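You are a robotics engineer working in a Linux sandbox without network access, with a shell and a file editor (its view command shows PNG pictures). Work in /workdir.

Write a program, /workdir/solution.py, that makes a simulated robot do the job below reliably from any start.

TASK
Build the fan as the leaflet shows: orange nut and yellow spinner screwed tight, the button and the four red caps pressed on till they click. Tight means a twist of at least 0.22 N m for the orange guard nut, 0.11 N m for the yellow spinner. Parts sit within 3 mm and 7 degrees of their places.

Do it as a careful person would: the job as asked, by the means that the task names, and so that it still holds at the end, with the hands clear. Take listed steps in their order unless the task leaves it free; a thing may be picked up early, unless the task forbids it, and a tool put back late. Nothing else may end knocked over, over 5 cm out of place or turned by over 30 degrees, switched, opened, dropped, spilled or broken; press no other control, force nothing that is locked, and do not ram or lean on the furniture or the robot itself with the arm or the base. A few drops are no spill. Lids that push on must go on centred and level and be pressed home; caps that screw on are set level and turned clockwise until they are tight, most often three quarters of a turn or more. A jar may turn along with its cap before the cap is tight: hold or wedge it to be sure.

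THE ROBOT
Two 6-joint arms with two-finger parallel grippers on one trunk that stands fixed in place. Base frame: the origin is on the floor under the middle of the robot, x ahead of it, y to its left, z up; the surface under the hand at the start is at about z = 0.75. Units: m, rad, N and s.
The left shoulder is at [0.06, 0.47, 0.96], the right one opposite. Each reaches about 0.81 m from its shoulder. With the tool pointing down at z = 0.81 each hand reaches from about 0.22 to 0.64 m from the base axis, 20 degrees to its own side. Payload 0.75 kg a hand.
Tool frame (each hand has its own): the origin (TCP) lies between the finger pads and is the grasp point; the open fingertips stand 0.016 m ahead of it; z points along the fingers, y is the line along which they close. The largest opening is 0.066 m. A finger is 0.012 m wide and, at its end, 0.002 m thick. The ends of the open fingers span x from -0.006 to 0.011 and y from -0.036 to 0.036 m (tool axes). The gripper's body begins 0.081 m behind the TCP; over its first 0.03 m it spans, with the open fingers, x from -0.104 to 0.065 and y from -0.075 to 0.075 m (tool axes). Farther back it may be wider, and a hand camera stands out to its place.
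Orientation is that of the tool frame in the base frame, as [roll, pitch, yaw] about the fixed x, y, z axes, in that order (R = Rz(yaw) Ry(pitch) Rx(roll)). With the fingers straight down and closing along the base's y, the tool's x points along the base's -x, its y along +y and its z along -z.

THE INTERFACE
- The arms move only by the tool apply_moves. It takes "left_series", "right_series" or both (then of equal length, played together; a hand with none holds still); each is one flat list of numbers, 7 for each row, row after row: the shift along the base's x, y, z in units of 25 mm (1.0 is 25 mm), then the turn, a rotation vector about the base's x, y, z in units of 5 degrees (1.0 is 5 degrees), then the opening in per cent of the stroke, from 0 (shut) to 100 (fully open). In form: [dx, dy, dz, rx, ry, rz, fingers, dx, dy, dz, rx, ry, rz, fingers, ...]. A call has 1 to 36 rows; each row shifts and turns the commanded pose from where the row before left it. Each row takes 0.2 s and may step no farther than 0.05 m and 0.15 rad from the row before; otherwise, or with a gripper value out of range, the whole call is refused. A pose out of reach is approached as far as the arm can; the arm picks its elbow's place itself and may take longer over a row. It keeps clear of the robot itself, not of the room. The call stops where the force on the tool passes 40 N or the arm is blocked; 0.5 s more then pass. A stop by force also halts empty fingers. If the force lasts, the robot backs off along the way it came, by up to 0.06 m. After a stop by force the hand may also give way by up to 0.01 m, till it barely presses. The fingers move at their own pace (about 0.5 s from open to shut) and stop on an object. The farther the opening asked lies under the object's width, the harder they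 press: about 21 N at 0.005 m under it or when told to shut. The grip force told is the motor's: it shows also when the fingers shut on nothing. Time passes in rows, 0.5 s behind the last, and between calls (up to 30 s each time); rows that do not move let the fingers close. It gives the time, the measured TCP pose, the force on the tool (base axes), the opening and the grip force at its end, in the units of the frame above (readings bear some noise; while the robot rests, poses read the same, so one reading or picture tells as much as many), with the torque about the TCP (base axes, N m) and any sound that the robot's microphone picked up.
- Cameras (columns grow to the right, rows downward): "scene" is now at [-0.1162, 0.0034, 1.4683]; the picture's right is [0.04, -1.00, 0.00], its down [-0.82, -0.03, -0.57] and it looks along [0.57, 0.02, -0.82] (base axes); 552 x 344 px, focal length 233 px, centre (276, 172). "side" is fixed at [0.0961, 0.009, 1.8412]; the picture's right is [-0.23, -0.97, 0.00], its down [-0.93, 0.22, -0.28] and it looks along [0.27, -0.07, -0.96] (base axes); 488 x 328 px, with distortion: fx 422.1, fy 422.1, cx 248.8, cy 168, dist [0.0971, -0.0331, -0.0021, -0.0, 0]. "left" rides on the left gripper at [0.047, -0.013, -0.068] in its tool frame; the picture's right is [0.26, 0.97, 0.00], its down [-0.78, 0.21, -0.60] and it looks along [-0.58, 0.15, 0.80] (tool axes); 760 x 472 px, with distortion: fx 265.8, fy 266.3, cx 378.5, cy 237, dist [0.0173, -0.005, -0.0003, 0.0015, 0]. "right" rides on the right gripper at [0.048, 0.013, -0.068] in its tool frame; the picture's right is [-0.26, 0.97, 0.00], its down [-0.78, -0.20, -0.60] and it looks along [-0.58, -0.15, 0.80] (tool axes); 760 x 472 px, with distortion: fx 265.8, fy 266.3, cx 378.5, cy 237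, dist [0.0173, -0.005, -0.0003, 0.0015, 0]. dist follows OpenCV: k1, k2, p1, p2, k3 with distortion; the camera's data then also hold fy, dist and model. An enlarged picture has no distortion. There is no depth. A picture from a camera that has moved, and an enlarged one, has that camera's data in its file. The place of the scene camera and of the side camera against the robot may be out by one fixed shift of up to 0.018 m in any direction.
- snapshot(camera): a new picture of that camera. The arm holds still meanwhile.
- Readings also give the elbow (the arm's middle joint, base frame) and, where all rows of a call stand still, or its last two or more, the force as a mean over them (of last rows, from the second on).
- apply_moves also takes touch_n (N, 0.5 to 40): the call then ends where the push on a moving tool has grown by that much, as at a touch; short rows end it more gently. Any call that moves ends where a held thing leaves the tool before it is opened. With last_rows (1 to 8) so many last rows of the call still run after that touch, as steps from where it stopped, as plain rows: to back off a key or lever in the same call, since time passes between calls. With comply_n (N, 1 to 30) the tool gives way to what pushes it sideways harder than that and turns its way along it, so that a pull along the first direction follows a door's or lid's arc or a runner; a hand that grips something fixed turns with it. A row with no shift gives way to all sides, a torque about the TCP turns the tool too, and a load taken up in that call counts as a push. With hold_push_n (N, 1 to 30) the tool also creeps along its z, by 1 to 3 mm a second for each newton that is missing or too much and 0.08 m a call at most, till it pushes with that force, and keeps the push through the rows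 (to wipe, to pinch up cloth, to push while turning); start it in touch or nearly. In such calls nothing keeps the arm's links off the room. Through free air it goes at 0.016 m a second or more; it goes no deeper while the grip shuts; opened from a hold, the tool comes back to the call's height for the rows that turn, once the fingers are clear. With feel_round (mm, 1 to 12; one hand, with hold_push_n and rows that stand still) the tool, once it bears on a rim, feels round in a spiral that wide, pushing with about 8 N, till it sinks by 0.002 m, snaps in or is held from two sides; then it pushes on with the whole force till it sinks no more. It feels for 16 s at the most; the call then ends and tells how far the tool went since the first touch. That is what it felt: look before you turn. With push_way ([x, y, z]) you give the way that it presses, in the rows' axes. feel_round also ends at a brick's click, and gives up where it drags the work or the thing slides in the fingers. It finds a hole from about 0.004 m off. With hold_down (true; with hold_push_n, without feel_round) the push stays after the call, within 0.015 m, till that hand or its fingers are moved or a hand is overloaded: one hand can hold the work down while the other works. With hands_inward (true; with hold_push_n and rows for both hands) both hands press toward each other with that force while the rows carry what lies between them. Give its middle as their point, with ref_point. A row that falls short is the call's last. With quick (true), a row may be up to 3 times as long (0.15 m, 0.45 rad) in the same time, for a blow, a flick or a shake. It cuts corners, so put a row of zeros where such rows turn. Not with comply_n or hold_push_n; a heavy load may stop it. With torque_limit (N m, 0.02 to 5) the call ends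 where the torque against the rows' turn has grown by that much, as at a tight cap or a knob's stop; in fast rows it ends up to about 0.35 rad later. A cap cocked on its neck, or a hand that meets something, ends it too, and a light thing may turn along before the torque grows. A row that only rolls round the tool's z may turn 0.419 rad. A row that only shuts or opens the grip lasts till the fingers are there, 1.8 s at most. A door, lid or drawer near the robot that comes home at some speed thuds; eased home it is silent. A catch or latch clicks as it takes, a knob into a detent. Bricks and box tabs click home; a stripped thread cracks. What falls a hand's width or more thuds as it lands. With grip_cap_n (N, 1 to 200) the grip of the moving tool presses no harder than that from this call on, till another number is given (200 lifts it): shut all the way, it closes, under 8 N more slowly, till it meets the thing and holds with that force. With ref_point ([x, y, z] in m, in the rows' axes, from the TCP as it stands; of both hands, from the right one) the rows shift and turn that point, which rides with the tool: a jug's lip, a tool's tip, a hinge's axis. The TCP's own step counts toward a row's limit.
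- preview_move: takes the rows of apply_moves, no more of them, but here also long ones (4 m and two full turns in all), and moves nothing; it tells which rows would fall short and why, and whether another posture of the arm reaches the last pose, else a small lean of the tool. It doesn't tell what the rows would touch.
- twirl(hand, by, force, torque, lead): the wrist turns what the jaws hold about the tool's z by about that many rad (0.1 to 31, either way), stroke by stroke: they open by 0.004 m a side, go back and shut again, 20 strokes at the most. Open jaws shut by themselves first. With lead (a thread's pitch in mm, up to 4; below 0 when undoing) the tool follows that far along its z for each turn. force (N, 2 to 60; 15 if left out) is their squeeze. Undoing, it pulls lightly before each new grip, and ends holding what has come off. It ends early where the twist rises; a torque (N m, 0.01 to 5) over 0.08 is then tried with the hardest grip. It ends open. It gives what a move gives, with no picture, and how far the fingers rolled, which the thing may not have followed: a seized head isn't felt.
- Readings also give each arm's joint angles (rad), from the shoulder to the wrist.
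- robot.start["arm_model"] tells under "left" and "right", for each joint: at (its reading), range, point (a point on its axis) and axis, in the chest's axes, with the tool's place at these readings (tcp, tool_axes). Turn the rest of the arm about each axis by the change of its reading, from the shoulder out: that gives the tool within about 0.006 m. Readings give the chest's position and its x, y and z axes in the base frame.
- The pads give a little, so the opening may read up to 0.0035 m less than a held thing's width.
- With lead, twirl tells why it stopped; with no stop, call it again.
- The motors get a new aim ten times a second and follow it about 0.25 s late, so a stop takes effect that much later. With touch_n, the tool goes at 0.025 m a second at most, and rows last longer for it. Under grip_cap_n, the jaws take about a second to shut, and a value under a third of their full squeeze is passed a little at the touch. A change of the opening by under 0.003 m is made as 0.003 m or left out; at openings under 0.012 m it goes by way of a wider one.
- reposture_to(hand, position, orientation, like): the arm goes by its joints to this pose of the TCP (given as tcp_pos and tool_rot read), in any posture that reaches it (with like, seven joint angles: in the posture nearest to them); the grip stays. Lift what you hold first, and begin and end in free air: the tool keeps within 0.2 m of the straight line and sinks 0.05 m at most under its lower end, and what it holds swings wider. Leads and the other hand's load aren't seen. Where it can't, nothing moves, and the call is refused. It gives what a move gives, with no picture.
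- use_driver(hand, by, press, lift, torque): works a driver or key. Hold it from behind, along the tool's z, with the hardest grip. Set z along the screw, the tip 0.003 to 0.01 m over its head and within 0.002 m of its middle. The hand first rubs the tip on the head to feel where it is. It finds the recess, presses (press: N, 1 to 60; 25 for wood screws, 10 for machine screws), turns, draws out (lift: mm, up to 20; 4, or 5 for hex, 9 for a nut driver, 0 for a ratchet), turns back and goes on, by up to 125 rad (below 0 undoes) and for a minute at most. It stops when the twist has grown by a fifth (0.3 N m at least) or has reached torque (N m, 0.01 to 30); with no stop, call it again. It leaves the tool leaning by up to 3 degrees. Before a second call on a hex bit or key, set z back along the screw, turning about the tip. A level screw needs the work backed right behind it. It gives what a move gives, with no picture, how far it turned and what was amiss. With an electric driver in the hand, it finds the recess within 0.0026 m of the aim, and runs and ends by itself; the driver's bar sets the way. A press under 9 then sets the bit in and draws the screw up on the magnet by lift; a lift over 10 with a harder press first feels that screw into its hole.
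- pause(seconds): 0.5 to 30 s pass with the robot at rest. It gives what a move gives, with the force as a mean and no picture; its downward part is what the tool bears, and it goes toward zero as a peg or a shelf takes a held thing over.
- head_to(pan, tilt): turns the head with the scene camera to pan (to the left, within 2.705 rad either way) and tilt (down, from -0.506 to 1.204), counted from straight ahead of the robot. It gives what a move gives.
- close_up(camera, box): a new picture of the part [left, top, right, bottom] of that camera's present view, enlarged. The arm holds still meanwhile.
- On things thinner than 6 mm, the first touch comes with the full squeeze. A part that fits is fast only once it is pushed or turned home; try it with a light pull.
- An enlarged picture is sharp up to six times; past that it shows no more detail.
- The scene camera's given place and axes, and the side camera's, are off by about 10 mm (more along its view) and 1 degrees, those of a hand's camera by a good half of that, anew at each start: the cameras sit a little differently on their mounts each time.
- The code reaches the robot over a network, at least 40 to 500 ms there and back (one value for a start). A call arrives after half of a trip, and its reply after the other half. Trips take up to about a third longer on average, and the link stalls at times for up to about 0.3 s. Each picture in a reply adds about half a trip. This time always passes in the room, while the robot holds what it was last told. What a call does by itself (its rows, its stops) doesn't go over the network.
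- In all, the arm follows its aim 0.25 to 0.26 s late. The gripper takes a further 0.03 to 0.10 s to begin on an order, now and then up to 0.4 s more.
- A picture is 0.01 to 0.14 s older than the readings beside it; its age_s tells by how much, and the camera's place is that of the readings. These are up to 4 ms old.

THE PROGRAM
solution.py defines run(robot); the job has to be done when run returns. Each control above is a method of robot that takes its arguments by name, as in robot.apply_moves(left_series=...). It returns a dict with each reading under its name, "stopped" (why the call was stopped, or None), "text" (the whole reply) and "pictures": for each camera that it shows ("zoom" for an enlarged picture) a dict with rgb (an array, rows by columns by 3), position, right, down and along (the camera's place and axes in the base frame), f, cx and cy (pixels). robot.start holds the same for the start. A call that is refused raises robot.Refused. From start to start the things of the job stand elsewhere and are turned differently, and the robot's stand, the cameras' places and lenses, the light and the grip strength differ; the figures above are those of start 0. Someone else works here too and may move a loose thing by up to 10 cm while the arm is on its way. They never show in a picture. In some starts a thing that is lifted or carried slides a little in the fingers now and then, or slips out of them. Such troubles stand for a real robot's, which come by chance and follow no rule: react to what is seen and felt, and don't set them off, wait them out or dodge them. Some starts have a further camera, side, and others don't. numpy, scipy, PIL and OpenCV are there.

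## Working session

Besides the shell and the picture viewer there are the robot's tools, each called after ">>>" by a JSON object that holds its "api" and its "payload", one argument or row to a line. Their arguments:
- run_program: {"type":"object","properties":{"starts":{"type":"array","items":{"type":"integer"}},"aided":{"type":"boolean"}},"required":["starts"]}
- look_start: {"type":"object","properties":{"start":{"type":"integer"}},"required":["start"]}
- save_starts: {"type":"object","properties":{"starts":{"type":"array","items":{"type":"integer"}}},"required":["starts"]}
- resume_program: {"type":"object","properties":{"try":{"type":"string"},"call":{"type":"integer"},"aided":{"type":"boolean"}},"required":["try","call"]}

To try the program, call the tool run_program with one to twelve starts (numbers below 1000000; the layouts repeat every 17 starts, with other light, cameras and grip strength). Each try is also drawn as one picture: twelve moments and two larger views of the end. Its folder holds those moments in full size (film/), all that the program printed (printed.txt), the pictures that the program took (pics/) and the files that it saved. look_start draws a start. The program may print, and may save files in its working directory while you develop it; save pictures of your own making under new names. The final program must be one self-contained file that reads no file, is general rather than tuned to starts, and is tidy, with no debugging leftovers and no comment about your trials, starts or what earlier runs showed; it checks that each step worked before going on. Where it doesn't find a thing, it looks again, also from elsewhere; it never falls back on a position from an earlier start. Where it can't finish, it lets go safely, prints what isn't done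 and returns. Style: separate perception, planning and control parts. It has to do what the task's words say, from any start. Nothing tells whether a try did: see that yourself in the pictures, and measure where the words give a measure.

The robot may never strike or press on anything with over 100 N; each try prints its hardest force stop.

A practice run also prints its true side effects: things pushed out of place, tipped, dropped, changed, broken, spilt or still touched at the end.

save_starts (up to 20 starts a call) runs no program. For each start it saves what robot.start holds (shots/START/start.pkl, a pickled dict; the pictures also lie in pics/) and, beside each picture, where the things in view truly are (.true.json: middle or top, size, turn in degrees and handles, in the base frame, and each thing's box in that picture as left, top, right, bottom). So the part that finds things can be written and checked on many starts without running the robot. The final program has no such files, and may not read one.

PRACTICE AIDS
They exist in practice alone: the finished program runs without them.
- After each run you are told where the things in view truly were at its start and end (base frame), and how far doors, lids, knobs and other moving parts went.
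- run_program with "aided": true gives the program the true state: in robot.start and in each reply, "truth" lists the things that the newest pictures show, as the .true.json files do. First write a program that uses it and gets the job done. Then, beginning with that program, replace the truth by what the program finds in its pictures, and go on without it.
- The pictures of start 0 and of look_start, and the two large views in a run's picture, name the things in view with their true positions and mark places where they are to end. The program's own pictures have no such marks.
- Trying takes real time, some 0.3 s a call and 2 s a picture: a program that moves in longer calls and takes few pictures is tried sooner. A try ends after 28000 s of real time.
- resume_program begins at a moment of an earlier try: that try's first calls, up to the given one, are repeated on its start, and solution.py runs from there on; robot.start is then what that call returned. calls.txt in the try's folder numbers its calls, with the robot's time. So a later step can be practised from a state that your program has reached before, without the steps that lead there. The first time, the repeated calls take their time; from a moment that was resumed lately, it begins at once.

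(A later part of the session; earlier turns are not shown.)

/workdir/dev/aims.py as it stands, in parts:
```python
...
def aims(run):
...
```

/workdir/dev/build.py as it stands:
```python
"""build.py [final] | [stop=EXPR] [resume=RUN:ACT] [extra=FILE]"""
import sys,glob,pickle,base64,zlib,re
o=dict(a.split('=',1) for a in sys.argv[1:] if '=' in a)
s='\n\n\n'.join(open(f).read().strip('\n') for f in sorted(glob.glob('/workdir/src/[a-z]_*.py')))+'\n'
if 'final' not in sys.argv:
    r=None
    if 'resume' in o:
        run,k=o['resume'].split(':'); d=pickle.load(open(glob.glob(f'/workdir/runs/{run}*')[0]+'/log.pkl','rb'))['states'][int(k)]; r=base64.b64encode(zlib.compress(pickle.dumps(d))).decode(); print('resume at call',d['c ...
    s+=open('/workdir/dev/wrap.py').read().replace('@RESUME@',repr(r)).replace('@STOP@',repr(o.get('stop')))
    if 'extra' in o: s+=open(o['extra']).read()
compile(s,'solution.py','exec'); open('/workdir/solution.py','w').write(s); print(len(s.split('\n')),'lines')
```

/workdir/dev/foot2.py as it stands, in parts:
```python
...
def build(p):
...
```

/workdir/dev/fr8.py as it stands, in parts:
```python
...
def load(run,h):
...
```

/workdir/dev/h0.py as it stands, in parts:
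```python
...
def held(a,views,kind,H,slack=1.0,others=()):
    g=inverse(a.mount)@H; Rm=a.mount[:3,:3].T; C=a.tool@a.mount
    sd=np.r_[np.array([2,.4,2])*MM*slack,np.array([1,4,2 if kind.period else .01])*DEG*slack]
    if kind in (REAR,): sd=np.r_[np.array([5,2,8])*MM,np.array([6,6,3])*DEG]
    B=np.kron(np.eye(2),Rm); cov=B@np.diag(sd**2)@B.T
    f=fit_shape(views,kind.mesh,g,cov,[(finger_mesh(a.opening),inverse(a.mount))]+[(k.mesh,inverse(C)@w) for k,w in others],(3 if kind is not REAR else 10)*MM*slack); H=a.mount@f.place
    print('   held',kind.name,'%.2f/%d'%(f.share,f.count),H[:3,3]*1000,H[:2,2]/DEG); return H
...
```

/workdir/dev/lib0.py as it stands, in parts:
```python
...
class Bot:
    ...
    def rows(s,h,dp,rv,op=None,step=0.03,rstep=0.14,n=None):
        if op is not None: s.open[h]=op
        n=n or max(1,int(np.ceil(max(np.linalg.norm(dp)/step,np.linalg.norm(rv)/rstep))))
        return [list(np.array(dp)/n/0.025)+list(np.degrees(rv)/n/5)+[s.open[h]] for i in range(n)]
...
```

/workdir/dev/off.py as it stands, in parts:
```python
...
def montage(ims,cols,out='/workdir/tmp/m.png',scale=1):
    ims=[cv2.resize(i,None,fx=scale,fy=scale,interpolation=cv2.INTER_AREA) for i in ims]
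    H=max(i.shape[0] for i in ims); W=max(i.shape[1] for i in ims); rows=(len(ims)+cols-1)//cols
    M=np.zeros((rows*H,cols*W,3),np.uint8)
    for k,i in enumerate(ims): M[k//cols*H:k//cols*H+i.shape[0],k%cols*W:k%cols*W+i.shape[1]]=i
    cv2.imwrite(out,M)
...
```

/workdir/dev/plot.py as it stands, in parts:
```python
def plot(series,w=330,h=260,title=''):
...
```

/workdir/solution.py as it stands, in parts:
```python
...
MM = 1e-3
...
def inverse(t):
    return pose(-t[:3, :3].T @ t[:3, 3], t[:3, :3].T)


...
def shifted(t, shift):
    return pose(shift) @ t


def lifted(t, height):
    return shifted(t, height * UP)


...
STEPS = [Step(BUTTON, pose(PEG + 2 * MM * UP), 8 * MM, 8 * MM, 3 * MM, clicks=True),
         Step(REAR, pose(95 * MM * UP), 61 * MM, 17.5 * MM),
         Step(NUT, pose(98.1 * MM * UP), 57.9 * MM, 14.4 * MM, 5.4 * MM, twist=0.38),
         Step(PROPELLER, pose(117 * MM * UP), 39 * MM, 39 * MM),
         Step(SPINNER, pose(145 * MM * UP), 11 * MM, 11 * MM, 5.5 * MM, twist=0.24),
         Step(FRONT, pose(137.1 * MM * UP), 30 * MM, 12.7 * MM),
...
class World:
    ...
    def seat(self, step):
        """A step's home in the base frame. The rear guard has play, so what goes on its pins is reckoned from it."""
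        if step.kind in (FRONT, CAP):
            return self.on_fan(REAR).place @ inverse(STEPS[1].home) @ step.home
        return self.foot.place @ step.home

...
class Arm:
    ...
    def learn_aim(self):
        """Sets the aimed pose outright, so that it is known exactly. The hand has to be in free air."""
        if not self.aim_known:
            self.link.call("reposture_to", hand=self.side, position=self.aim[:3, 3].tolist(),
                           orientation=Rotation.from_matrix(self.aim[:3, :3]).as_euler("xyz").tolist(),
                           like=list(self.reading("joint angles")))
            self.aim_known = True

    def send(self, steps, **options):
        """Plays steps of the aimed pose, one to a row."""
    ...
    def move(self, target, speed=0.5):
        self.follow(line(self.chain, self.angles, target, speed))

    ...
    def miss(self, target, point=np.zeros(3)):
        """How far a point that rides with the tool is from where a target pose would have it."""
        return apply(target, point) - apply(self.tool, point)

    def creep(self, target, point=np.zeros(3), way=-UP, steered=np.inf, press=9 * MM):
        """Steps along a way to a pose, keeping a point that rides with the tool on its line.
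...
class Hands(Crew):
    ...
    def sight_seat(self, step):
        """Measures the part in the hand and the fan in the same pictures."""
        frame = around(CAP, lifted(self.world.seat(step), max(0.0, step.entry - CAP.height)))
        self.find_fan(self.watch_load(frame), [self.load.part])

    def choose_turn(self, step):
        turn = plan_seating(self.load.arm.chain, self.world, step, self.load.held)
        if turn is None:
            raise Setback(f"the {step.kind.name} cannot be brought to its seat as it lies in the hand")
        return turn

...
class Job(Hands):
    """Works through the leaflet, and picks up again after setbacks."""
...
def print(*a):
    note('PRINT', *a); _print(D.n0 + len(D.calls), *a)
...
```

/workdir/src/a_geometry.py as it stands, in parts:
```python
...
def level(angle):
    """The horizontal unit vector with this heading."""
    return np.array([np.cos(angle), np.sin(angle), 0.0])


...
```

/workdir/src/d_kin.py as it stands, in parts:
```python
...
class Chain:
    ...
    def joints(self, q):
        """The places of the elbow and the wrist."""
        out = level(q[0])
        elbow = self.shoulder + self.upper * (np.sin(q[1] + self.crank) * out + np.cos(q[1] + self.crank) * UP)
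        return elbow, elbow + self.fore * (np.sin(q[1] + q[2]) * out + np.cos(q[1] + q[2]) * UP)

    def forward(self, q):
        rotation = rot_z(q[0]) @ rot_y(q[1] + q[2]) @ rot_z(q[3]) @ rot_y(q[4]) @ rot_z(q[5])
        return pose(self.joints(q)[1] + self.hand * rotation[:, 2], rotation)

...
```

```bash
cd /workdir; python dev/aims.py 049_start0 right 83 155 | sed 's/  */ /g' | cut -c1-200; cat runs/049_start0/printed.txt | tail -20; ls runs/049_start0
```

```text
83 1 daim [ 1.4 6.2 -2.9 -0.3 -3.0 1.9] dq [ -1.6 7.5 -0.1 5.0 -0.3 -0.2] lead [ -3.0 -20.7 1.5 1.1 -6.2 4.7] [ -6.0 -7.0 1.7]
86 1 daim [ 4.0 6.3 2.6 -7.4 -13.1 8.1] dq [ -0.6 3.2 2.0 -7.0 -16.1 11.2] lead [ 1.6 -17.6 2.0 0.7 -3.1 1.6] [ 2.9 2.0 2.5]
87 1 daim [ 3.3 3.1 5.4 -0.4 -8.5 0.4] dq [ 1.2 0.5 1.2 0.2 -4.9 -0.1] lead [ 3.7 -15.0 6.2 0.1 -6.7 2.1] [ 1.3 1.1 3.1]
88 1 daim [ 2.5 1.0 8.0 -0.5 -9.1 0.6] dq [ 3.3 6.1 -0.1 -0.2 -1.7 1.2] lead [ 2.9 -20.0 14.3 -0.2 -14.1 1.5] [ 0.5 -0.2 2.1]
89 1 daim [ 4.0 -34.2 -9.5 -5.4 23.4 -7.8] dq [ 3.7 -9.2 -0.2 -4.8 12.4 -1.1] lead [ 3.2 -45.1 5.0 -0.7 -3.1 -5.1] [ 10.6 13.0 -3.2]
90 1 daim [ -0.6 6.5 1.3 -0.4 -7.8 0.8] dq [ 1.4 -2.3 4.0 -2.1 -8.8 -1.9] lead [ 1.1 -36.3 2.3 0.9 -2.1 -2.4] [ 10.6 12.1 -1.2]
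91 1 daim [ -1.0 3.9 6.4 -0.8 -9.8 3.5] dq [ 0.1 -0.8 5.2 -1.8 -8.4 -0.0] lead [ -0.0 -31.6 3.5 2.0 -3.4 1.1] [ 7.7 10.0 -1.0]
92 1 daim [ -0.8 2.7 7.7 -0.9 -9.8 4.7] dq [ 0.1 0.1 8.3 -0.9 -10.8 0.1] lead [ -0.8 -28.9 2.9 2.0 -2.5 5.6] [ 8.1 8.7 -0.3]
93 1 daim [ -0.7 1.3 4.8 -0.7 -5.4 4.7] dq [ -0.0 -0.7 4.4 1.0 -4.4 -0.1] lead [ -1.5 -26.9 3.3 0.2 -3.5 10.4] [ 6.2 7.8 -0.2]
94 1 daim [ -7.9 -21.0 -23.9 9.7 38.7 0.5] dq [ -4.1 -0.5 -17.3 5.6 43.0 2.9] lead [ -5.4 -47.4 -3.2 4.3 -7.8 8.1] [ 0.0 -0.2 -5.6]
95 1 daim [ 0.8 7.1 0.9 -1.5 -15.5 1.3] dq [ -1.0 -1.2 -0.7 3.3 -19.1 2.3] lead [ -3.6 -39.2 -1.6 -0.5 -4.2 7.1] [ 4.6 5.7 -2.4]
96 1 daim [ 0.2 1.9 10.2 -0.4 -12.4 -1.1] dq [ 0.0 0.2 0.8 -1.8 -10.8 4.9] lead [ -3.4 -37.5 7.8 0.9 -5.8 1.1] [ 7.8 9.7 -1.3]
97 1 daim [ 10.4 -13.5 -14.2 -7.0 25.2 -11.0] dq [ 3.1 -13.3 3.1 -5.1 11.2 -1.1] lead [ 3.9 -37.7 -9.5 -1.0 8.1 -8.8] [ 8.1 9.7 -4.4]
98 1 daim [ -0.4 6.4 0.8 0.8 -0.2 -3.4] dq [ 1.2 -0.3 -0.6 -0.4 4.0 -2.0] lead [ 2.3 -31.0 -8.1 0.3 3.8 -10.2] [ 5.1 6.2 -1.1]
99 1 daim [ -2.1 3.9 5.7 3.5 -7.2 -3.1] dq [ 0.2 -0.2 0.0 4.0 -3.0 -12.0] lead [ 0.0 -26.9 -2.4 -0.1 -0.5 -1.3] [ 4.7 5.8 -0.4]
100 1 daim [ -0.2 4.6 5.0 -4.5 -4.6 6.1] dq [ 0.0 -0.1 0.2 -0.0 0.4 0.0] lead [ -0.2 -22.2 2.4 -4.6 -5.5 4.8] [ 0.2 1.8 1.3]
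101 1 daim [ -8.1 12.2 -17.6 -1.4 17.6 5.6] dq [ -3.0 2.2 -1.4 -6.7 7.0 4.9] lead [ -5.2 -12.3 -13.8 0.6 5.1 5.5] [ -6.7 -8.3 0.5]
102 1 daim [ 1.7 4.4 5.3 -0.7 -9.3 3.5] dq [ -0.9 2.4 1.3 -0.1 -7.0 3.1] lead [ -2.7 -10.3 -9.8 0.0 2.9 5.9] [ -1.6 -2.0 2.3]
103 1 daim [ 0.8 5.4 2.7 3.5 -4.9 0.7] dq [ 0.3 3.3 2.1 1.3 -9.0 2.1] lead [ -2.2 -8.2 -9.2 2.2 6.9 4.5] [ -0.2 0.9 2.4]
104 1 daim [ 0.1 3.7 6.0 3.9 -6.2 0.0] dq [ -0.5 5.8 -0.2 1.9 -2.2 4.9] lead [ -1.7 -10.4 -2.9 4.2 2.9 -0.4] [ 1.3 1.5 2.4]
105 1 daim [ 0.0 5.2 3.7 -0.6 -8.8 1.6] dq [ -0.1 5.8 0.5 1.7 -6.0 0.1] lead [ -1.6 -11.0 0.3 2.0 0.0 1.1] [ 0.8 1.6 2.9]
106 1 daim [ 0.0 5.4 3.4 -0.6 -8.7 1.6] dq [ 0.2 6.3 1.2 0.0 -7.4 -0.1] lead [ -1.8 -11.9 2.5 1.4 -1.3 2.8] [ 0.6 1.1 3.9]
107 1 daim [ 0.0 5.5 3.2 -0.6 -8.6 1.6] dq [ -0.3 4.3 5.0 -0.2 -8.7 -0.1] lead [ -1.5 -10.7 0.8 1.0 -1.1 4.5] [ 2.6 2.2 4.2]
108 1 daim [ 0.0 5.7 2.9 -0.6 -8.5 1.6] dq [ -0.2 -0.4 1.8 -0.1 -5.9 0.0] lead [ -1.3 -4.6 1.8 0.6 -3.7 6.0] [ 3.7 3.9 8.9]
109 2 daim [ 0.2 -27.6 -3.0 -1.7 1.2 -6.2] dq [ 0.5 0.7 -1.8 -1.5 3.7 0.1] lead [ -1.7 -32.9 0.6 0.3 -6.2 -0.3] [ 3.2 3.1 -1.5]
110 3 daim [ 0.0 -35.3 -20.3 5.5 42.2 -10.3] dq [ 0.3 -23.7 -11.7 5.2 38.2 -10.1] lead [ -2.0 -44.5 -7.9 0.6 -2.2 -0.5] [ 0.7 0.1 -6.0]
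111 1 daim [ 0.2 1.4 9.0 -0.6 -10.2 2.0] dq [ 0.4 -0.6 -0.3 -0.1 -3.1 0.1] lead [ -2.3 -42.5 1.4 -0.0 -9.3 1.5] [ 4.3 5.6 -4.4]
112 1 daim [ 1.2 3.4 6.4 -4.2 -5.4 3.2] dq [ -0.8 -0.7 5.6 -1.4 -14.0 -0.2] lead [ -0.2 -38.3 2.1 -2.8 -0.7 4.8] [ 10.3 11.6 -2.6]
113 1 daim [ 1.0 4.5 1.2 -1.0 4.6 0.5] dq [ -0.1 -0.6 3.9 -7.0 1.3 0.0] lead [ 0.8 -33.2 -0.6 3.3 2.6 5.3] [ 7.3 7.8 -2.7]
116 1 daim [ -0.3 4.8 3.5 5.5 -2.9 2.9] dq [ -0.2 -0.8 0.9 5.0 4.4 3.3] lead [ 0.6 -27.6 2.0 3.8 -4.6 4.9] [ -0.8 -1.5 0.0]
117 1 daim [ -0.4 5.7 2.2 3.1 -5.0 1.0] dq [ 0.6 -0.4 3.8 -0.0 -9.1 5.7] lead [ -0.4 -21.5 0.4 6.9 -0.5 0.2] [ 6.3 5.3 1.8]
118 1 daim [ 0.1 8.7 -3.7 0.8 3.6 -0.7] dq [ -0.1 0.6 3.4 3.2 -4.9 -0.1] lead [ -0.2 -13.3 -6.7 4.5 8.0 -0.3] [ 3.1 3.5 1.9]
119 1 daim [ 1.0 6.9 -23.5 -2.6 34.5 -5.1] dq [ 0.1 4.4 -7.8 0.0 29.6 0.1] lead [ 0.7 -10.8 -22.4 1.9 13.0 -5.6] [ -5.4 -7.9 -0.6]
120 1 daim [ -0.2 13.6 -12.5 0.1 -1.5 -2.4] dq [ 0.4 9.4 -10.3 0.2 0.6 0.0] lead [ 0.2 -6.5 -24.6 1.8 10.9 -8.0] [ -11.7 -11.5 0.6]
121 1 daim [ -0.4 9.4 -5.2 -0.1 -4.6 -2.0] dq [ -0.6 12.5 -10.0 -0.2 0.7 -2.0] lead [ 0.3 -9.7 -19.8 1.9 5.5 -8.0] [ -10.5 -12.1 1.4]
122 1 daim [ 0.0 4.1 -3.9 0.1 -0.5 -1.6] dq [ 0.2 5.9 -9.9 0.2 3.7 -1.8] lead [ 0.1 -11.4 -13.9 1.8 1.3 -7.8] [ -10.4 -13.2 1.7]
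123 1 daim [ -0.1 4.7 4.7 -0.5 -9.3 1.6] dq [ -0.2 6.2 -1.0 -0.2 -5.5 -0.0] lead [ 0.3 -13.0 -8.1 1.4 -2.5 -6.2] [ -7.2 -8.1 2.0]
124 1 daim [ 0.0 3.6 6.9 -0.6 -10.3 1.9] dq [ 0.2 3.9 0.1 -0.1 -8.9 0.0] lead [ 0.1 -13.3 -1.3 0.9 -3.9 -4.4] [ -4.4 -5.3 4.3]
125 1 daim [ 0.0 5.5 3.2 -0.5 -8.5 1.5] dq [ -0.1 -0.1 0.6 -1.0 -8.5 -0.1] lead [ 0.2 -7.8 1.3 1.3 -4.0 -2.8] [ -1.5 -1.0 6.9]
126 1 daim [ 0.0 5.6 2.9 -0.5 -8.4 1.5] dq [ -0.1 0.6 -0.2 -0.2 -7.4 0.0] lead [ 0.3 -2.7 4.4 1.0 -5.0 -1.3] [ 1.2 0.9 9.1]
127 2 daim [ -2.3 -21.6 -6.1 2.4 10.0 6.0] dq [ 0.6 0.8 -2.0 1.4 9.1 0.1] lead [ -2.6 -25.1 0.3 2.0 -4.1 4.6] [ -6.7 -6.7 1.2]
128 2 daim [ 0.0 -34.7 -21.0 5.3 42.4 -10.0] dq [ -0.1 -14.7 -13.7 5.8 40.3 -2.2] lead [ -2.5 -45.1 -7.0 1.5 -2.0 -3.3] [ 0.8 0.1 -4.9]
131 1 daim [ -0.4 -1.5 17.1 -4.9 -18.6 3.7] dq [ -0.0 -1.3 0.0 0.1 -8.4 0.0] lead [ -2.8 -45.2 10.1 -3.4 -12.2 0.4] [ 9.8 11.1 -3.2]
132 1 daim [ -1.8 -3.5 20.5 -1.0 -16.7 2.8] dq [ 0.3 -2.8 22.8 -2.0 -21.8 0.0] lead [ -4.9 -45.9 7.8 -2.4 -7.1 3.2] [ 12.2 13.5 -3.3]
133 1 daim [ -1.7 -0.4 9.6 -0.7 -8.7 3.2] dq [ -0.5 -2.0 8.9 -0.2 -6.7 -0.1] lead [ -6.1 -44.3 8.5 -2.9 -9.2 6.5] [ 12.6 13.5 -4.0]
134 1 daim [ -1.4 0.9 3.5 -0.5 -4.0 2.9] dq [ -0.6 -3.6 13.6 -2.1 -15.6 2.0] lead [ -7.0 -39.8 -1.7 -1.3 2.3 7.3] [ 12.0 13.4 -2.7]
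135 1 daim [ -1.8 -18.0 -15.5 3.1 31.2 3.5] dq [ -5.4 -13.6 -6.7 2.2 33.0 5.2] lead [ -3.3 -44.2 -10.4 -0.3 0.6 5.7] [ 0.5 1.1 -4.8]
136 1 daim [ 2.2 11.3 -7.9 0.0 -3.7 -1.3] dq [ 0.3 -0.3 -12.6 0.1 0.6 3.8] lead [ -1.5 -32.6 -5.6 -0.4 -3.7 0.6] [ -5.2 -5.8 -1.5]
137 1 daim [ 1.9 0.8 12.2 -0.3 -13.4 -1.7] dq [ -0.1 -0.0 -0.4 -2.0 -9.5 0.1] lead [ 0.5 -31.7 6.9 1.2 -7.6 -1.3] [ 6.7 6.4 -0.5]
138 1 daim [ 10.0 10.7 4.3 0.8 13.1 -9.5] dq [ 7.6 -0.7 1.9 0.3 12.5 -3.8] lead [ 3.0 -20.4 9.3 1.7 -7.0 -6.9] [ 2.3 1.8 -0.1]
139 1 daim [ -2.1 4.3 5.4 -0.4 -10.0 -0.4] dq [ -0.4 0.8 2.4 1.5 -5.1 -0.2] lead [ 1.3 -16.8 12.3 -0.1 -11.8 -7.2] [ 1.4 1.6 2.9]
140 1 daim [ -2.2 3.8 6.5 -0.4 -10.5 -0.4] dq [ 0.2 5.6 3.1 0.1 -7.3 -0.1] lead [ -1.1 -18.6 15.7 -0.7 -15.1 -7.5] [ 1.0 0.6 3.5]
141 1 daim [ -2.4 4.6 5.0 -0.4 -9.8 -0.8] dq [ -0.1 2.6 10.1 -0.3 -14.0 -0.0] lead [ -3.4 -16.6 10.6 -0.8 -11.0 -8.3] [ 1.5 2.5 2.2]
142 1 daim [ -2.4 4.4 1.6 -0.2 -6.4 -1.4] dq [ -0.4 3.8 3.3 -0.1 -7.1 -1.0] lead [ -5.5 -16.0 8.9 -0.9 -10.2 -8.7] [ 0.9 1.4 3.6]
143 1 daim [ -2.2 2.6 -0.9 -0.1 -1.8 -0.1] dq [ -1.5 3.0 0.5 0.5 -1.2 -1.9] lead [ -6.1 -16.4 7.6 -1.4 -10.8 -6.9] [ -1.5 -1.6 2.8]
144 1 daim [ -2.3 -33.7 -18.6 -5.5 30.6 -2.2] dq [ -3.5 -8.7 0.1 -5.1 20.9 -5.0] lead [ -4.9 -41.3 -11.1 -1.8 -1.1 -4.0] [ -0.1 0.8 -4.8]
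145 1 daim [ 0.7 9.8 -9.3 3.6 -4.7 2.8] dq [ 0.1 0.4 -8.6 0.1 1.3 0.1] lead [ -4.3 -31.9 -11.8 1.7 -7.1 -1.4] [ -3.4 -2.7 -2.6]
146 1 daim [ 2.1 9.6 -4.7 -0.7 -4.1 5.2] dq [ -0.4 0.2 -7.4 1.4 -5.6 -0.2] lead [ -1.8 -22.5 -9.0 -0.4 -5.6 4.1] [ -5.4 -6.0 -0.2]
147 1 daim [ 9.4 -19.9 -2.7 7.4 16.5 7.4] dq [ 6.3 -0.1 -6.4 -0.1 16.7 10.3] lead [ 1.2 -42.3 -5.4 7.1 -5.8 1.2] [ -1.5 -1.5 -3.1]
148 1 daim [ -1.8 3.9 6.3 -0.4 -10.3 -0.2] dq [ 1.0 -1.3 0.1 1.5 -7.2 0.1] lead [ -1.6 -37.1 0.8 5.2 -8.9 1.0] [ 4.4 4.4 -1.5]
149 1 daim [ -2.8 -0.8 15.3 -0.5 -14.7 -0.4] dq [ 0.0 -0.5 10.6 0.2 -17.2 1.8] lead [ -4.4 -37.5 5.4 4.5 -6.4 -1.2] [ 10.1 11.2 -1.6]
150 1 daim [ -1.8 1.6 10.9 -4.0 -8.5 0.6] dq [ 0.4 -0.6 13.5 0.1 -14.6 0.1] lead [ -6.6 -35.3 2.7 0.4 -0.3 -0.7] [ 9.7 11.1 -2.0]
151 1 daim [ 0.0 5.0 4.3 -0.6 -9.1 1.6] dq [ -1.9 -0.7 8.4 -0.3 -10.3 -0.2] lead [ -4.6 -29.7 -1.4 0.1 0.9 1.2] [ 9.1 9.8 -0.7]
152 1 daim [ 0.0 5.1 4.0 -0.6 -9.0 1.6] dq [ 0.1 -0.4 0.4 0.2 -6.4 0.2] lead [ -4.8 -24.3 2.2 -0.8 -1.8 2.6] [ 4.4 5.7 0.6]
153 1 daim [ 4.9 -6.9 -7.9 1.8 -3.0 -0.8] dq [ 0.2 0.1 0.2 1.9 -5.0 -0.2] lead [ -0.0 -31.3 -5.9 -0.9 0.3 2.0] [ 5.3 5.8 -1.2]
154 3 daim [ 0.0 -34.3 -22.2 5.4 43.3 -10.0] dq [ -0.3 -19.6 -22.6 1.7 48.3 0.1] lead [ 0.2 -46.0 -5.5 2.8 -4.8 -8.1] [ 2.9 3.8 -5.2]
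155 1 daim [ -1.4 4.1 4.9 -1.4 1.8 -3.3] dq [ 0.2 -3.6 0.7 3.2 -1.0 -5.0] lead [ -1.4 -38.2 -1.2 -1.8 -1.9 -6.3] [ 3.5 5.6 -2.5]
248 Setback: the button does not go onto its seat.
halted
calls 389 cpu 53 wall 351
calls.txt
film
film.png
log.pkl
pics
printed.txt
solution.py
trace.txt
```

```bash
cd /workdir; python - <<'E'
import re
s=open('dev/build.py').read()
s=s.replace("""d=pickle.load(open(glob.glob(f'/workdir/runs/{run}*')[0]+'/log.pkl','rb'))['states'][int(k)];""","""L=pickle.load(open(glob.glob(f'/workdir/runs/{run}*')[0]+'/log.pkl','rb')); d=L['shots'][int(k[1:])]['state'] if k[0]=='s' else L['states'][int(k)];""")
open('dev/build.py','w').write(s)
E
grep -n 'shot' runs/049_start0/trace.txt | sed -n '20,32p'; grep -rn "feel_round" runs/*/solution.py | cut -c1-60 | head; cat src/i_holds.py
```

```text
99:  48   shot 19 right 1
104:  50   shot 20 right 1
110:  53   shot 21 right 1
115:  55   shot 22 right 1
118:  58   shot 23 right 2
123:  63   shot 24 scene 4
154:  66     shot 25 right 2
161:  77     shot 26 right 2
168:  81       shot 27 right 2
175:  85       shot 28 right 2
189: 115       shot 29 right 2
201: 130       shot 30 right 2
215: 158       shot 31 right 2
runs/024_start16/solution.py:758:        r=R.send([np.zeros(

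# ======================================================================================
# Planning: how to hold a part and where to take it
# ======================================================================================

FULL_OPENING = 66 * MM
LOOK_BACK = 55 * MM         # how far short of a part the hand stops to look at it
HOVER = 12 * MM             # how high a part is held over its seat for the last look
STEEPEST = 38 * DEG         # how far the hand can lean just above the board
RELAY_COST = 3.0
LYING_COST = 12.0
YAWS = np.arange(24) * 15 * DEG


@dataclass
class Grip:
    """Where the pads take a part."""
    height: float
    width: float
    gap: float = 14 * MM    # how much wider the fingers open to pass it
    radius: float = 0.0     # how far from its axis

    @property
    def wide(self):
        return min(FULL_OPENING, self.width + self.gap)

    @property
    def loose(self):
        """The opening that just frees the part."""
        return self.width + 8 * MM


GRIPS = {FOOT: Grip(107 * MM, 27 * MM), REAR: Grip(36 * MM, 5 * MM, 23 * MM, 85.5 * MM),
         FRONT: Grip(51 * MM, 40 * MM), PROPELLER: Grip(24.5 * MM, 32.2 * MM), NUT: Grip(10 * MM, 47.7 * MM),
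         SPINNER: Grip(12 * MM, 27 * MM), BUTTON: Grip(11 * MM, 22 * MM), CAP: Grip(12 * MM, 16 * MM)}


def hold_pose(kind, side, tilt, hand=1):
    """The tool's pose in a part's frame. A leaning hand holds nearer to its tips, which keeps them off the floor."""
    grip, rotation = GRIPS[kind], facing(side, tilt)
    pad = np.array([3.6, 0, 11 + 3 * np.sin(2 * tilt) ** 2]) * MM
    return pose(grip.height * UP + hand * grip.radius * level(side + np.pi / 2) - rotation @ pad, rotation)


def likenesses(kind):
    """The turns about its axis that make no difference to a part's fit."""
    return turns_about_z(np.arange(4) * np.pi / 2 if kind in (REAR, FRONT) else YAWS)


@functools.cache
def holds_of(kind):
    """The tilts of the distinct ways to hold a part, and their poses by way and by likeness."""
    tilts = [0, 8, 15, 22, 28, 33, 38, 42] + [52, 58, 90, 135] * (kind in SMALL)
    ways = list(itertools.product(YAWS[:6] if kind in (REAR, FRONT) else [0.0],
                                  np.unique(np.outer(tilts, [DEG, -DEG])), (1, -1) if kind is REAR else (1,)))
    return np.array([way[1] for way in ways]), np.array([likenesses(kind) @ hold_pose(kind, *way) for way in ways])


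def tilt_cost(tilts):
    steepness = (np.minimum(np.abs(tilts), 50 * DEG) / (30 * DEG)) ** 2
    return 0.5 * (steepness + steepness ** 2) * np.where(tilts < 0, 1.3, 1)


def add_crowding(costs, obstacles, tools, opening, chain=None):
    for index in zip(*np.nonzero(np.isfinite(costs))):
        costs[index] += obstacles.crowding(tools[index], opening, chain)
    return costs


def pick_costs(chain, kind, tools, obstacles=None):
    """What it costs to take or leave a part at each of an array of tool poses."""
    costs = chain.strain(tools) + 0.2 * chain.strain(backed(tools, LOOK_BACK)) + 5 * tools[..., 2, 1] ** 2
    costs[tools[..., 2, 2] > -np.cos(48 * DEG)] = np.inf
    return add_crowding(costs, obstacles, tools, GRIPS[kind].wide, chain) if obstacles else costs


def seat_costs(chain, step, tools, obstacles=None):
    """What it costs to bring a part home with each of an array of tool poses."""
    costs = chain.strain(lifted(tools, step.over + HOVER)) + 0.2 * chain.strain(tools)
    costs[tools[..., 2, 2] > -np.cos(48 * DEG)] = np.inf
    return add_crowding(costs, obstacles, tools, GRIPS[step.kind].loose, chain) if obstacles else costs


@functools.cache
def seat_crowding(step):
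    """The crowding of each of a part's holds at its seat, which is the same wherever the fan stands."""
    place = pose(WORK_PLACE)
    obstacles = Obstacles(World(place, None, []).before(step, place), walls=False)
    tools = place @ step.home @ holds_of(step.kind)[1]
    costs = np.where(tools[..., 2, 2] < -np.cos(48 * DEG), 0, np.inf)
    return add_crowding(costs, obstacles, tools, GRIPS[step.kind].loose)


def seat_costs_by_way(chain, step, foot_place, obstacles=None):
    tilts, holds = holds_of(step.kind)
    costs = seat_costs(chain, step, foot_place @ step.home @ holds, obstacles)
    return (costs if obstacles else costs + seat_crowding(step)).min(1) + tilt_cost(tilts)


@dataclass
class Transfer:
    """A part to be taken by an arm with a hold; it goes to a spot on the board, or else to a step's seat."""
    cost: float
    side: str = None
    part: Part = None
    hold: np.ndarray = None
    spot: np.ndarray = None
    step: Step = None


NO_TRANSFER = Transfer(np.inf)


def cheapest(plans):
    return min([NO_TRANSFER, *plans], key=lambda plan: plan.cost)


def plan_fitting(chains, world, parts, step):
    """The best way to take one of these parts straight to its seat."""
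    holds, obstacles, plans = holds_of(step.kind)[1], Obstacles(world), []
    for side, chain in chains.items():
        seats = seat_costs_by_way(chain, step, world.foot.place, obstacles)
        ways = np.flatnonzero(np.isfinite(seats))
        for part in parts if len(ways) else []:
            costs = pick_costs(chain, part.kind, part.place @ holds[ways], obstacles) + seats[ways, None]
            best = np.unravel_index(np.argmin(costs), costs.shape)
            plans.append(Transfer(costs[best], side, part, holds[ways][best], step=step))
    return cheapest(plans)


def plan_seating(chain, world, step, held):
    """The turn about its axis with which a part in the hand is best brought home; None if there is none."""
    turns = likenesses(step.kind) if step.kind in (REAR, FRONT) else turns_about_z(np.arange(72) * 5 * DEG)
    tools = world.seat(step) @ turns @ inverse(held)
    costs = seat_costs(chain, step, tools, Obstacles(world))
    return turns[np.argmin(costs)] if np.isfinite(costs.min()) else None


def plan_push(chains, world, step):
    """How the shut fingertips are best set on the top of a part at its home."""
    obstacles, plans = Obstacles(world.before(step, world.foot.place)), []
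    tips = np.array([3.6 * MM, 0, FINGER_SECTIONS[-1, 0]])
    for (side, chain), tilt in itertools.product(chains.items(), np.array([0, 10, 20, 30, 40]) * DEG):
        holds = np.array([pose(step.kind.height * UP - facing(yaw, tilt) @ tips, facing(yaw, tilt)) for yaw in YAWS])
        tools = world.seat(step) @ holds
        costs = add_crowding(chain.strain(lifted(tools, 15 * MM)) + tilt_cost(tilt), obstacles, tools, 0.0, chain)
        plans.append(Transfer(costs.min(), side, world.fitted[step], holds[np.argmin(costs)], step=step))
    return cheapest(plans)


def plan_lowering(chain, world, kind, spot, hold, held):
    """The tool's pose for setting down a part that lies in the hand otherwise than the planned hold has it."""
    planned, obstacles = spot @ hold, Obstacles(world)
    righting = rotvec(rot_between((planned @ held)[:3, 2], spot[:3, 2]))
    for share in (1.0, 0.5, 0.0):
        tool = nudged(planned, np.r_[0, 0, 0, share * righting])
        points = apply(tool @ held, kind.mesh.points)
        tool = shifted(tool, np.r_[(spot - tool @ held)[:2, 3], (world.floor(points) - points[:, 2]).max()])
        if np.isfinite(chain.strain(tool) + obstacles.crowding(tool, GRIPS[kind].wide, chain)):
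            break
    return tool


def resting_pose(kind, tilt):
    """How a part that is held with a tilt is set down: upright, at a lean that it drops back from, or on its side."""
    if abs(tilt) > 70 * DEG:
        return lying_pose(kind, np.sign(tilt))
    lean = np.sign(tilt) * max(0.0, abs(tilt) - STEEPEST)
    return pose(kind.radius * abs(np.sin(lean)) * UP, rot_y(lean))


def settled(spot):
    """Where a part ends up once it is let go at a spot."""
    return spot if tilt_of(spot) > 1 else lifted(righted(spot), BOARD_TOP - spot[2, 3])


def free_spots(kind, board, taken):
    """Places on the board where a part can stand clear of these points, and what their nearness costs."""
    margin = [55 * MM, -61 * MM] if kind is FRONT else min(kind.radius, 40 * MM) + 15 * MM
    spots = apply(board, level_grid(np.zeros(3), BOARD_HALF - margin, 20 * MM).reshape(-1, 3))
    gaps = cKDTree(taken[:, :2]).query(spots[:, :2])[0] - kind.radius
    return spots[gaps > 15 * MM], 2 * shortfall(gaps[gaps > 15 * MM], 60 * MM) ** 2


class Prospect:
    """How a part could be taken on from one place or another once its turn has come, with the foot at a station."""

    def __init__(self, chains, world, part, station):
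        steps = world.steps_for(part.kind)
        self.chains, self.kind = chains, part.kind
        self.world = world.before(steps[0], station).without(part)
        self.obstacles = Obstacles(self.world)
        self.seats = {side: np.min([seat_costs_by_way(chain, step, station) for step in steps], 0)
                      for side, chain in chains.items()}

    def cost(self, place, exact=True):
        """The cost of taking it to its seat if it stands, else of standing it up."""
        tilts, holds = holds_of(self.kind)
        best = np.inf
        for side, chain in self.chains.items():
            after = self.seats[side] if tilt_of(place) < 1 else np.where(np.abs(tilts) < 70 * DEG, LYING_COST, np.inf)
            ways = np.isfinite(after)
            picks = pick_costs(chain, self.kind, place @ holds[ways], self.obstacles if exact else None)
            best = (picks + after[ways, None]).min(initial=best)
        return best


def relay_options(chain, side, part, picks, spots, spot_costs):
    """Ways for an arm to set a part down, costed as if nothing else stood near the spot."""
    tilts, holds = holds_of(part.kind)
    ways = np.flatnonzero(np.isfinite(picks.min(1)))
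    if not len(ways):
        return
    chosen = holds[ways, np.argmin(picks[ways], 1)]
    tools = turns_about_z(YAWS) @ np.array([resting_pose(part.kind, tilts[way]) @ holds[way, 0] for way in ways])[:, None]
    way_costs = picks.min(1) + tilt_cost(tilts) + LYING_COST * (np.abs(tilts) > 70 * DEG)
    for spot, spot_cost in zip(spots, spot_costs):
        costs = pick_costs(chain, part.kind, shifted(tools, spot)) + way_costs[ways, None]
        for way, turn in zip(*np.unravel_index(np.argsort(costs, None)[:24:4], costs.shape)):
            place = shifted(tools[way, turn], spot) @ inverse(chosen[way])
            yield Transfer(costs[way, turn] + spot_cost, side, part, chosen[way], place)


def plan_relay(chains, world, part, station, keep_clear=()):
    """The best way to set a part down so that it can be fitted when the foot is at a station."""
    kind, prospect, rest = part.kind, Prospect(chains, world, part, station), world.without(part)
    now, meanwhile = Obstacles(world), Obstacles(rest)
    spots, costs = free_spots(kind, world.board, np.vstack([rest.cloud(), prospect.world.cloud(), *keep_clear]))
    costs += np.linalg.norm(spots - part.place[:3, 3], axis=1) + [prospect.cost(pose(spot), False) for spot in spots]
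    options = [plan for side, chain in chains.items() for plan in relay_options(
        chain, side, part, pick_costs(chain, kind, part.place @ holds_of(kind)[1], now), spots, costs)]
    plans = []
    for plan in sorted(options, key=lambda plan: plan.cost):
        if len(plans) == 20 or plan.cost >= cheapest(plans).cost:
            break
        plan.cost += meanwhile.crowding(plan.spot @ plan.hold, GRIPS[kind].wide, chains[plan.side])
        if np.isfinite(plan.cost):
            plan.cost += prospect.cost(settled(plan.spot)) - min(prospect.cost(settled(plan.spot), False), LYING_COST)
            plans += [plan] * bool(np.isfinite(plan.cost))
    return cheapest(plans)


def plan_fetching(chains, world, part, station, keep_clear=()):
    """A relay for a part, or else for one that stands in the way of the hand that would take it."""
    plan = plan_relay(chains, world, part, station, keep_clear)
    if plan.part:
        return plan
    plan = plan_relay(chains, World(world.board, world.foot, [part], world.fitted), part, station, keep_clear)
    if not plan.part:
        return plan
    tool = part.place @ plan.hold
    hand = apply(tool, HAND_CLOUD)
    for other in sorted(world.without(part).loose, key=lambda other: length((other.place - part.place)[:3, 3])):
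        if Obstacles(World(world.board, other, []), walls=False).hand_room(tool, GRIPS[part.kind].wide) < 5 * MM:
            low = hand[hand[:, 2] < BOARD_TOP + other.kind.height]
            plan = plan_relay(chains, world, other, station, [low, *keep_clear])
            if plan.part:
                return plan
    return NO_TRANSFER
```

```bash
cd /workdir; grep -n -B6 -A10 "feel_round" runs/024_start16/solution.py | cut -c1-220; tail -30 runs/024_start16/printed.txt | cut -c1-300
cat > dev/x_feel.py <<'E'

def _work(s):
    arm=s.load.arm; step=STEPS[0]; turn=s.choose_turn(step); point=s.load.held[:3,3]
    for off in [(2.5,0),(0,2.5),(-3,0),(0,-3.5),(0,0)]:
        s.sight_seat(step)
        goal=s.world.seat(step)@turn@inverse(s.load.held)
        g=shifted(goal,np.r_[off,0]*MM)
        arm.move(lifted(g,step.entry+25*MM)); arm.move(lifted(g,step.entry+10*MM)); arm.creep(lifted(g,step.entry+2*MM),point,press=20*MM)
        t0=s.link.readings['time_s']; print('before',-arm.miss(goal,point)*1e3)
        try: arm.send([np.zeros(6)]*2,hold_push_n=5,feel_round=4,push_way=[0,0,-1])
        except Setback as e: print(e)
        r=s.link.readings
        print('after',-arm.miss(goal,point)*1e3,'dt %.1f'%(r['time_s']-t0),r['right_ft_force'],r.get('heard'),[l for l in r['text'].split('\n') if not re.match('(left|right|chest|head|time)',l)][:3])
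        s.sight_seat(step); goal=s.world.seat(step)@turn@inverse(s.load.held); print('seen',-arm.miss(goal,point)*1e3)
        arm.move(lifted(arm.tool,30*MM),.3); arm.learn_aim()
    raise Halt
Job.work=_work
E
python dev/build.py resume=049_start0:s28 extra=dev/x_feel.py
```

```text
752-def yaw_from(a,P): return heading(np.array(P)-a.chain.shoulder)
753-def along(T,d): return T@pose([0,0,d])
754-def run(robot):
755-    link,L,R=setup(robot)
756-    try:
757-        F=pose([.411,-.031,.757],rot_z(-175.7*DEG)); B=pose([.4103,-.0314,.8501],rot_z(-175.5*DEG)); S=B@pose([0,0,.0175]); H=pose(np.array([2.2,0,18.0])*MM); pt=H[:3,3]; R.fingers=0
758:        r=R.send([np.zeros(6)]*2,hold_push_n=6,feel_round=8); rep('feel',R,r); print('miss',miss(R,pt,S))
759-        shoot(R,S[:3,3],.08); shoot(L,S[:3,3],.06)
760-        for k in range(2):
761-            r=link.call('twirl',hand='right',by=10,force=25,torque=.3,lead=2); rep('twirl',R,r); print('miss',miss(R,pt,S))
762-            shoot(R,S[:3,3],.08); shoot(L,S[:3,3],.06)
763-    finally: link.save()
model there
feel 1 [415.1 -23.8 878.8] o46 g31 [-11.8, -16.3, 5.1] [0.05, -0.2, 0.02] the right tool went since the first touch: [0.0001, 0.0024, -0.0065] / stops so far: 1, the hardest at 40 N
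miss [ 3.9  6.3 -6.8]
twirl 4 [396.7   6.  912.3] o66 g0 [-7.8, -12.0, -3.4] [0.13, -0.04, 0.0] stops so far: 1, the hardest at 40 N / stopped: the force on the tool changed by as much as was asked; the commanded pose is now the measured one / fingers rolled: 2.618 / strokes: 2
miss [-12.4  39.4  26.7]
twirl 7 [395.2   6.  907.1] o0 g25 [3.4, 3.6, -0.7] [0.09, 0.06, 0.07] stops so far: 1, the hardest at 40 N / fingers rolled: 0.0 / strokes: 0 / stopped: the jaws are shut, and hold nothing
miss [-14.   39.4  21.5]
resume at call 85
2657 lines
```

>>> {"api": "resume_program", "payload": {
  "try": "049_start0",
  "call": 85,
  "aided": true
}}

```text
start 0: the program ran to its end; ended at 297 s after 65 calls; force stops 0; side effects: fan button is still touched; picture: runs/050_start0/film.png
truly, at the start (base frame, m): fan foot with motor middle [0.523, -0.029, 0.835], turned -69.0 degrees; rear guard middle [0.5, 0.31, 0.785], turned -90.0 degrees; blue propeller middle [0.37, 0.165, 0.771], turned -90.0 degrees; front guard middle [0.471, -0.379, 0.785], turned -17.0 degrees; black push button middle [0.455, -0.199, 0.766], turned 150.0 degrees; orange guard nut middle [0.57, -0.19, 0.764], turned 85.0 degrees; yellow spinner middle [0.291, -0.168, 0.768], turned 87.0 degrees; red guard cap middle [0.275, -0.148, 0.758], turned 86.0 degrees; red guard cap middle [0.311, -0.371, 0.766], turned 111.0 degrees; red guard cap middle [0.39, -0.234, 0.766], turned 35.0 degrees; red guard cap middle [0.314, -0.29, 0.766], turned 68.0 degrees; fan parts board middle [0.445, 0.01, 0.754], turned -90.0 degrees; desk fan leaflet middle [0.766, 0.008, 0.883], turned -95.0 degrees
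truly, at the end (base frame, m): fan foot with motor middle [0.508, -0.033, 0.843], turned -67.0 degrees; rear guard middle [0.5, 0.31, 0.785], turned -90.0 degrees; blue propeller middle [0.37, 0.165, 0.771], turned -90.0 degrees; front guard middle [0.471, -0.379, 0.785], turned -17.0 degrees; black push button middle [0.44, -0.064, 0.803], turned -77.0 degrees; orange guard nut middle [0.57, -0.19, 0.764], turned 85.0 degrees; yellow spinner middle [0.291, -0.167, 0.768], turned 87.0 degrees; red guard cap middle [0.275, -0.148, 0.758], turned 87.0 degrees; red guard cap middle [0.311, -0.371, 0.766], turned 111.0 degrees; red guard cap middle [0.39, -0.234, 0.766], turned 35.0 degrees; red guard cap middle [0.314, -0.29, 0.766], turned 68.0 degrees; fan parts board middle [0.445, 0.01, 0.754], turned -90.0 degrees; desk fan leaflet middle [0.766, 0.008, 0.883], turned -95.0 degrees
truly, parts that move: clothes peg jaw turns from 0 (shut) to 18 (open) degrees: -0 at the start, -0 to -0 on the way, -0 at the end; clothes peg jaw turns from 0 (shut) to 18 (open) degrees: -0 at the start, -0 to -0 on the way, -0 at the end; clothes peg jaw turns from 0 (shut) to 18 (open) degrees: -0 at the start, -0 to -0 on the way, -0 at the end; clothes peg jaw turns from 0 (shut) to 18 (open) degrees: -0 at the start, -0 to -0 on the way, -0 at the end
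93 before [ 0.3 -1.6  7.5]
94 the right arm stopped: stopped in row 2 (right hand): it sank and bears again, or is held from two sides; the commanded pose is now the measured one
94 after [-0.6 -0.7  0.9] dt 4.9 [-7.2, -7.3, 0.3] None ['the right tool went since the first touch: [-0.001, 0.0005, -0.0064]', 'stopped in row 2 (right hand): it sank and bears again, or is held from two sides; the commanded pose is now the measured one']
96 seen [-1.1 -0.7  1.8]
106 before [-0.7  1.9  8.5]
107 the right arm stopped: stopped in row 2 (right hand): it sank and bears again, or is held from two sides; the commanded pose is now the measured one
107 after [ 0.2 -0.2  0.9] dt 7.6 [-5.8, -7.9, 2.3] None ['the right tool went since the first touch: [0.0002, -0.0018, -0.0072]', 'stopped in row 2 (right hand): it sank and bears again, or is held from two sides; the commanded pose is now the measured one']
109 seen [-2.6  0.1 -0.7]
119 before [-3.4 -0.2  9.6]
120 the right arm stopped: stopped in row 2 (right hand): it sank and bears again, or is held from two sides; the commanded pose is now the measured one
120 after [-0.9 -0.3  0.7] dt 3.0 [-3.3, -4.0, 1.2] None ['the right tool went since the first touch: [0.001, -0.0006, -0.006]', 'stopped in row 2 (right hand): it sank and bears again, or is held from two sides; the commanded pose is now the measured one']
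122 seen [-3.6 -0.5 -4.5]
131 before [-1.5 -1.3 10.5]
132 the right arm stopped: stopped in row 2 (right hand): it sank and bears again, or is held from two sides; the commanded pose is now the measured one
132 after [-1.  -0.8 -0.4] dt 2.6 [0.5, 1.9, 1.9] snap ['the right tool went since the first touch: [-0.0006, -0.0001, -0.0011]', 'heard: snap', 'stopped in row 2 (right hand): it sank and bears again, or is held from two sides; the commanded pose is now the measured one']
134 seen [-1.8 -0.3 -2. ]
145 before [-6.5  0.2  6.5]
146 after [ -3.9  -2.6 -12.2] dt 20.2 [7.1, 5.9, 3.2] None ['the right tool went since the first touch: [-0.0013, -0.0019, -0.0015]']
148 seen [-1.4 -0.5 -1.6]
halted
calls 65 cpu 3 wall 146
```

```bash
cd /workdir; cat dev/plot.py; cat > dev/aims4.py <<'E'
exec(open('/workdir/dev/aims.py').read().split("if __name__")[0]); exec(open('/workdir/dev/plot.py').read())
ims=[]
for run in sys.argv[1:]:
    ch,o=aims(run)
    for h in ('left','right'):
        c=ch[h]; R=o[h]
        for j in (1,2):
            S=[[],[]]
            for a,b in zip(R,R[1:]):
                dq=b['q'][j]-a['q'][j]; rows=b['rows']
                if len(rows)==0: continue
                d=rows[-1][j]-(rows[-2][j] if len(rows)>1 else a['aim'][j])
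                if abs(d)>.004 and abs(dq)>.003 and (len(rows)>1 or d*dq>0):
                    e,w=c.joints(b['q']); tcp=c.forward(b['q'])[:3,3]; out=level(b['q'][0])
                    x=((e+w)/2-c.shoulder)@out if j==1 else (w-e)@out
                    S[int(d>0)].append((x,(b['aim']-b['q'])[j]*1e3))
            ims.append(plot([tuple(np.array(s).T) for s in S if s],370,280,f'{run[-6:]} {h} j{j}'))
montage(ims,4)
E
python dev/aims4.py 049_start0 049_start2 049_start7
```

```text
def plot(series,w=330,h=260,title=''):
    im=np.full((h,w,3),255,np.uint8); X=np.concatenate([s[0] for s in series]); Y=np.concatenate([s[1] for s in series])
    x0,x1,y0,y1=X.min(),X.max()+1e-9,Y.min(),Y.max()+1e-9
    P=lambda x,y:(int(10+(x-x0)/(x1-x0)*(w-20)),int(h-20-(y-y0)/(y1-y0)*(h-40)))
    cv2.line(im,P(x0,0),P(x1,0),(200,200,200)); cv2.line(im,P(0,y0),P(0,y1),(200,200,200))
    for k,s in enumerate(series):
        c=[(200,0,0),(0,0,220),(0,150,0),(0,150,200),(150,0,150),(0,0,0)][k%6]
        for x,y in zip(s[0],s[1]): cv2.circle(im,P(x,y),2,c,-1)
        if len(s)>2: cv2.polylines(im,[np.array([P(x,y) for x,y in zip(s[0],s[1])])],False,c)
    cv2.putText(im,f'{title} y {y0:.3g}..{y1:.3g}',(5,12),0,.42,(0,0,0)); cv2.putText(im,f'x {x0:.3g}..{x1:.3g}',(5,h-5),0,.42,(0,0,0)); cv2.rectangle(im,(0,0),(w-1,h-1),(0,0,0)); return im
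```

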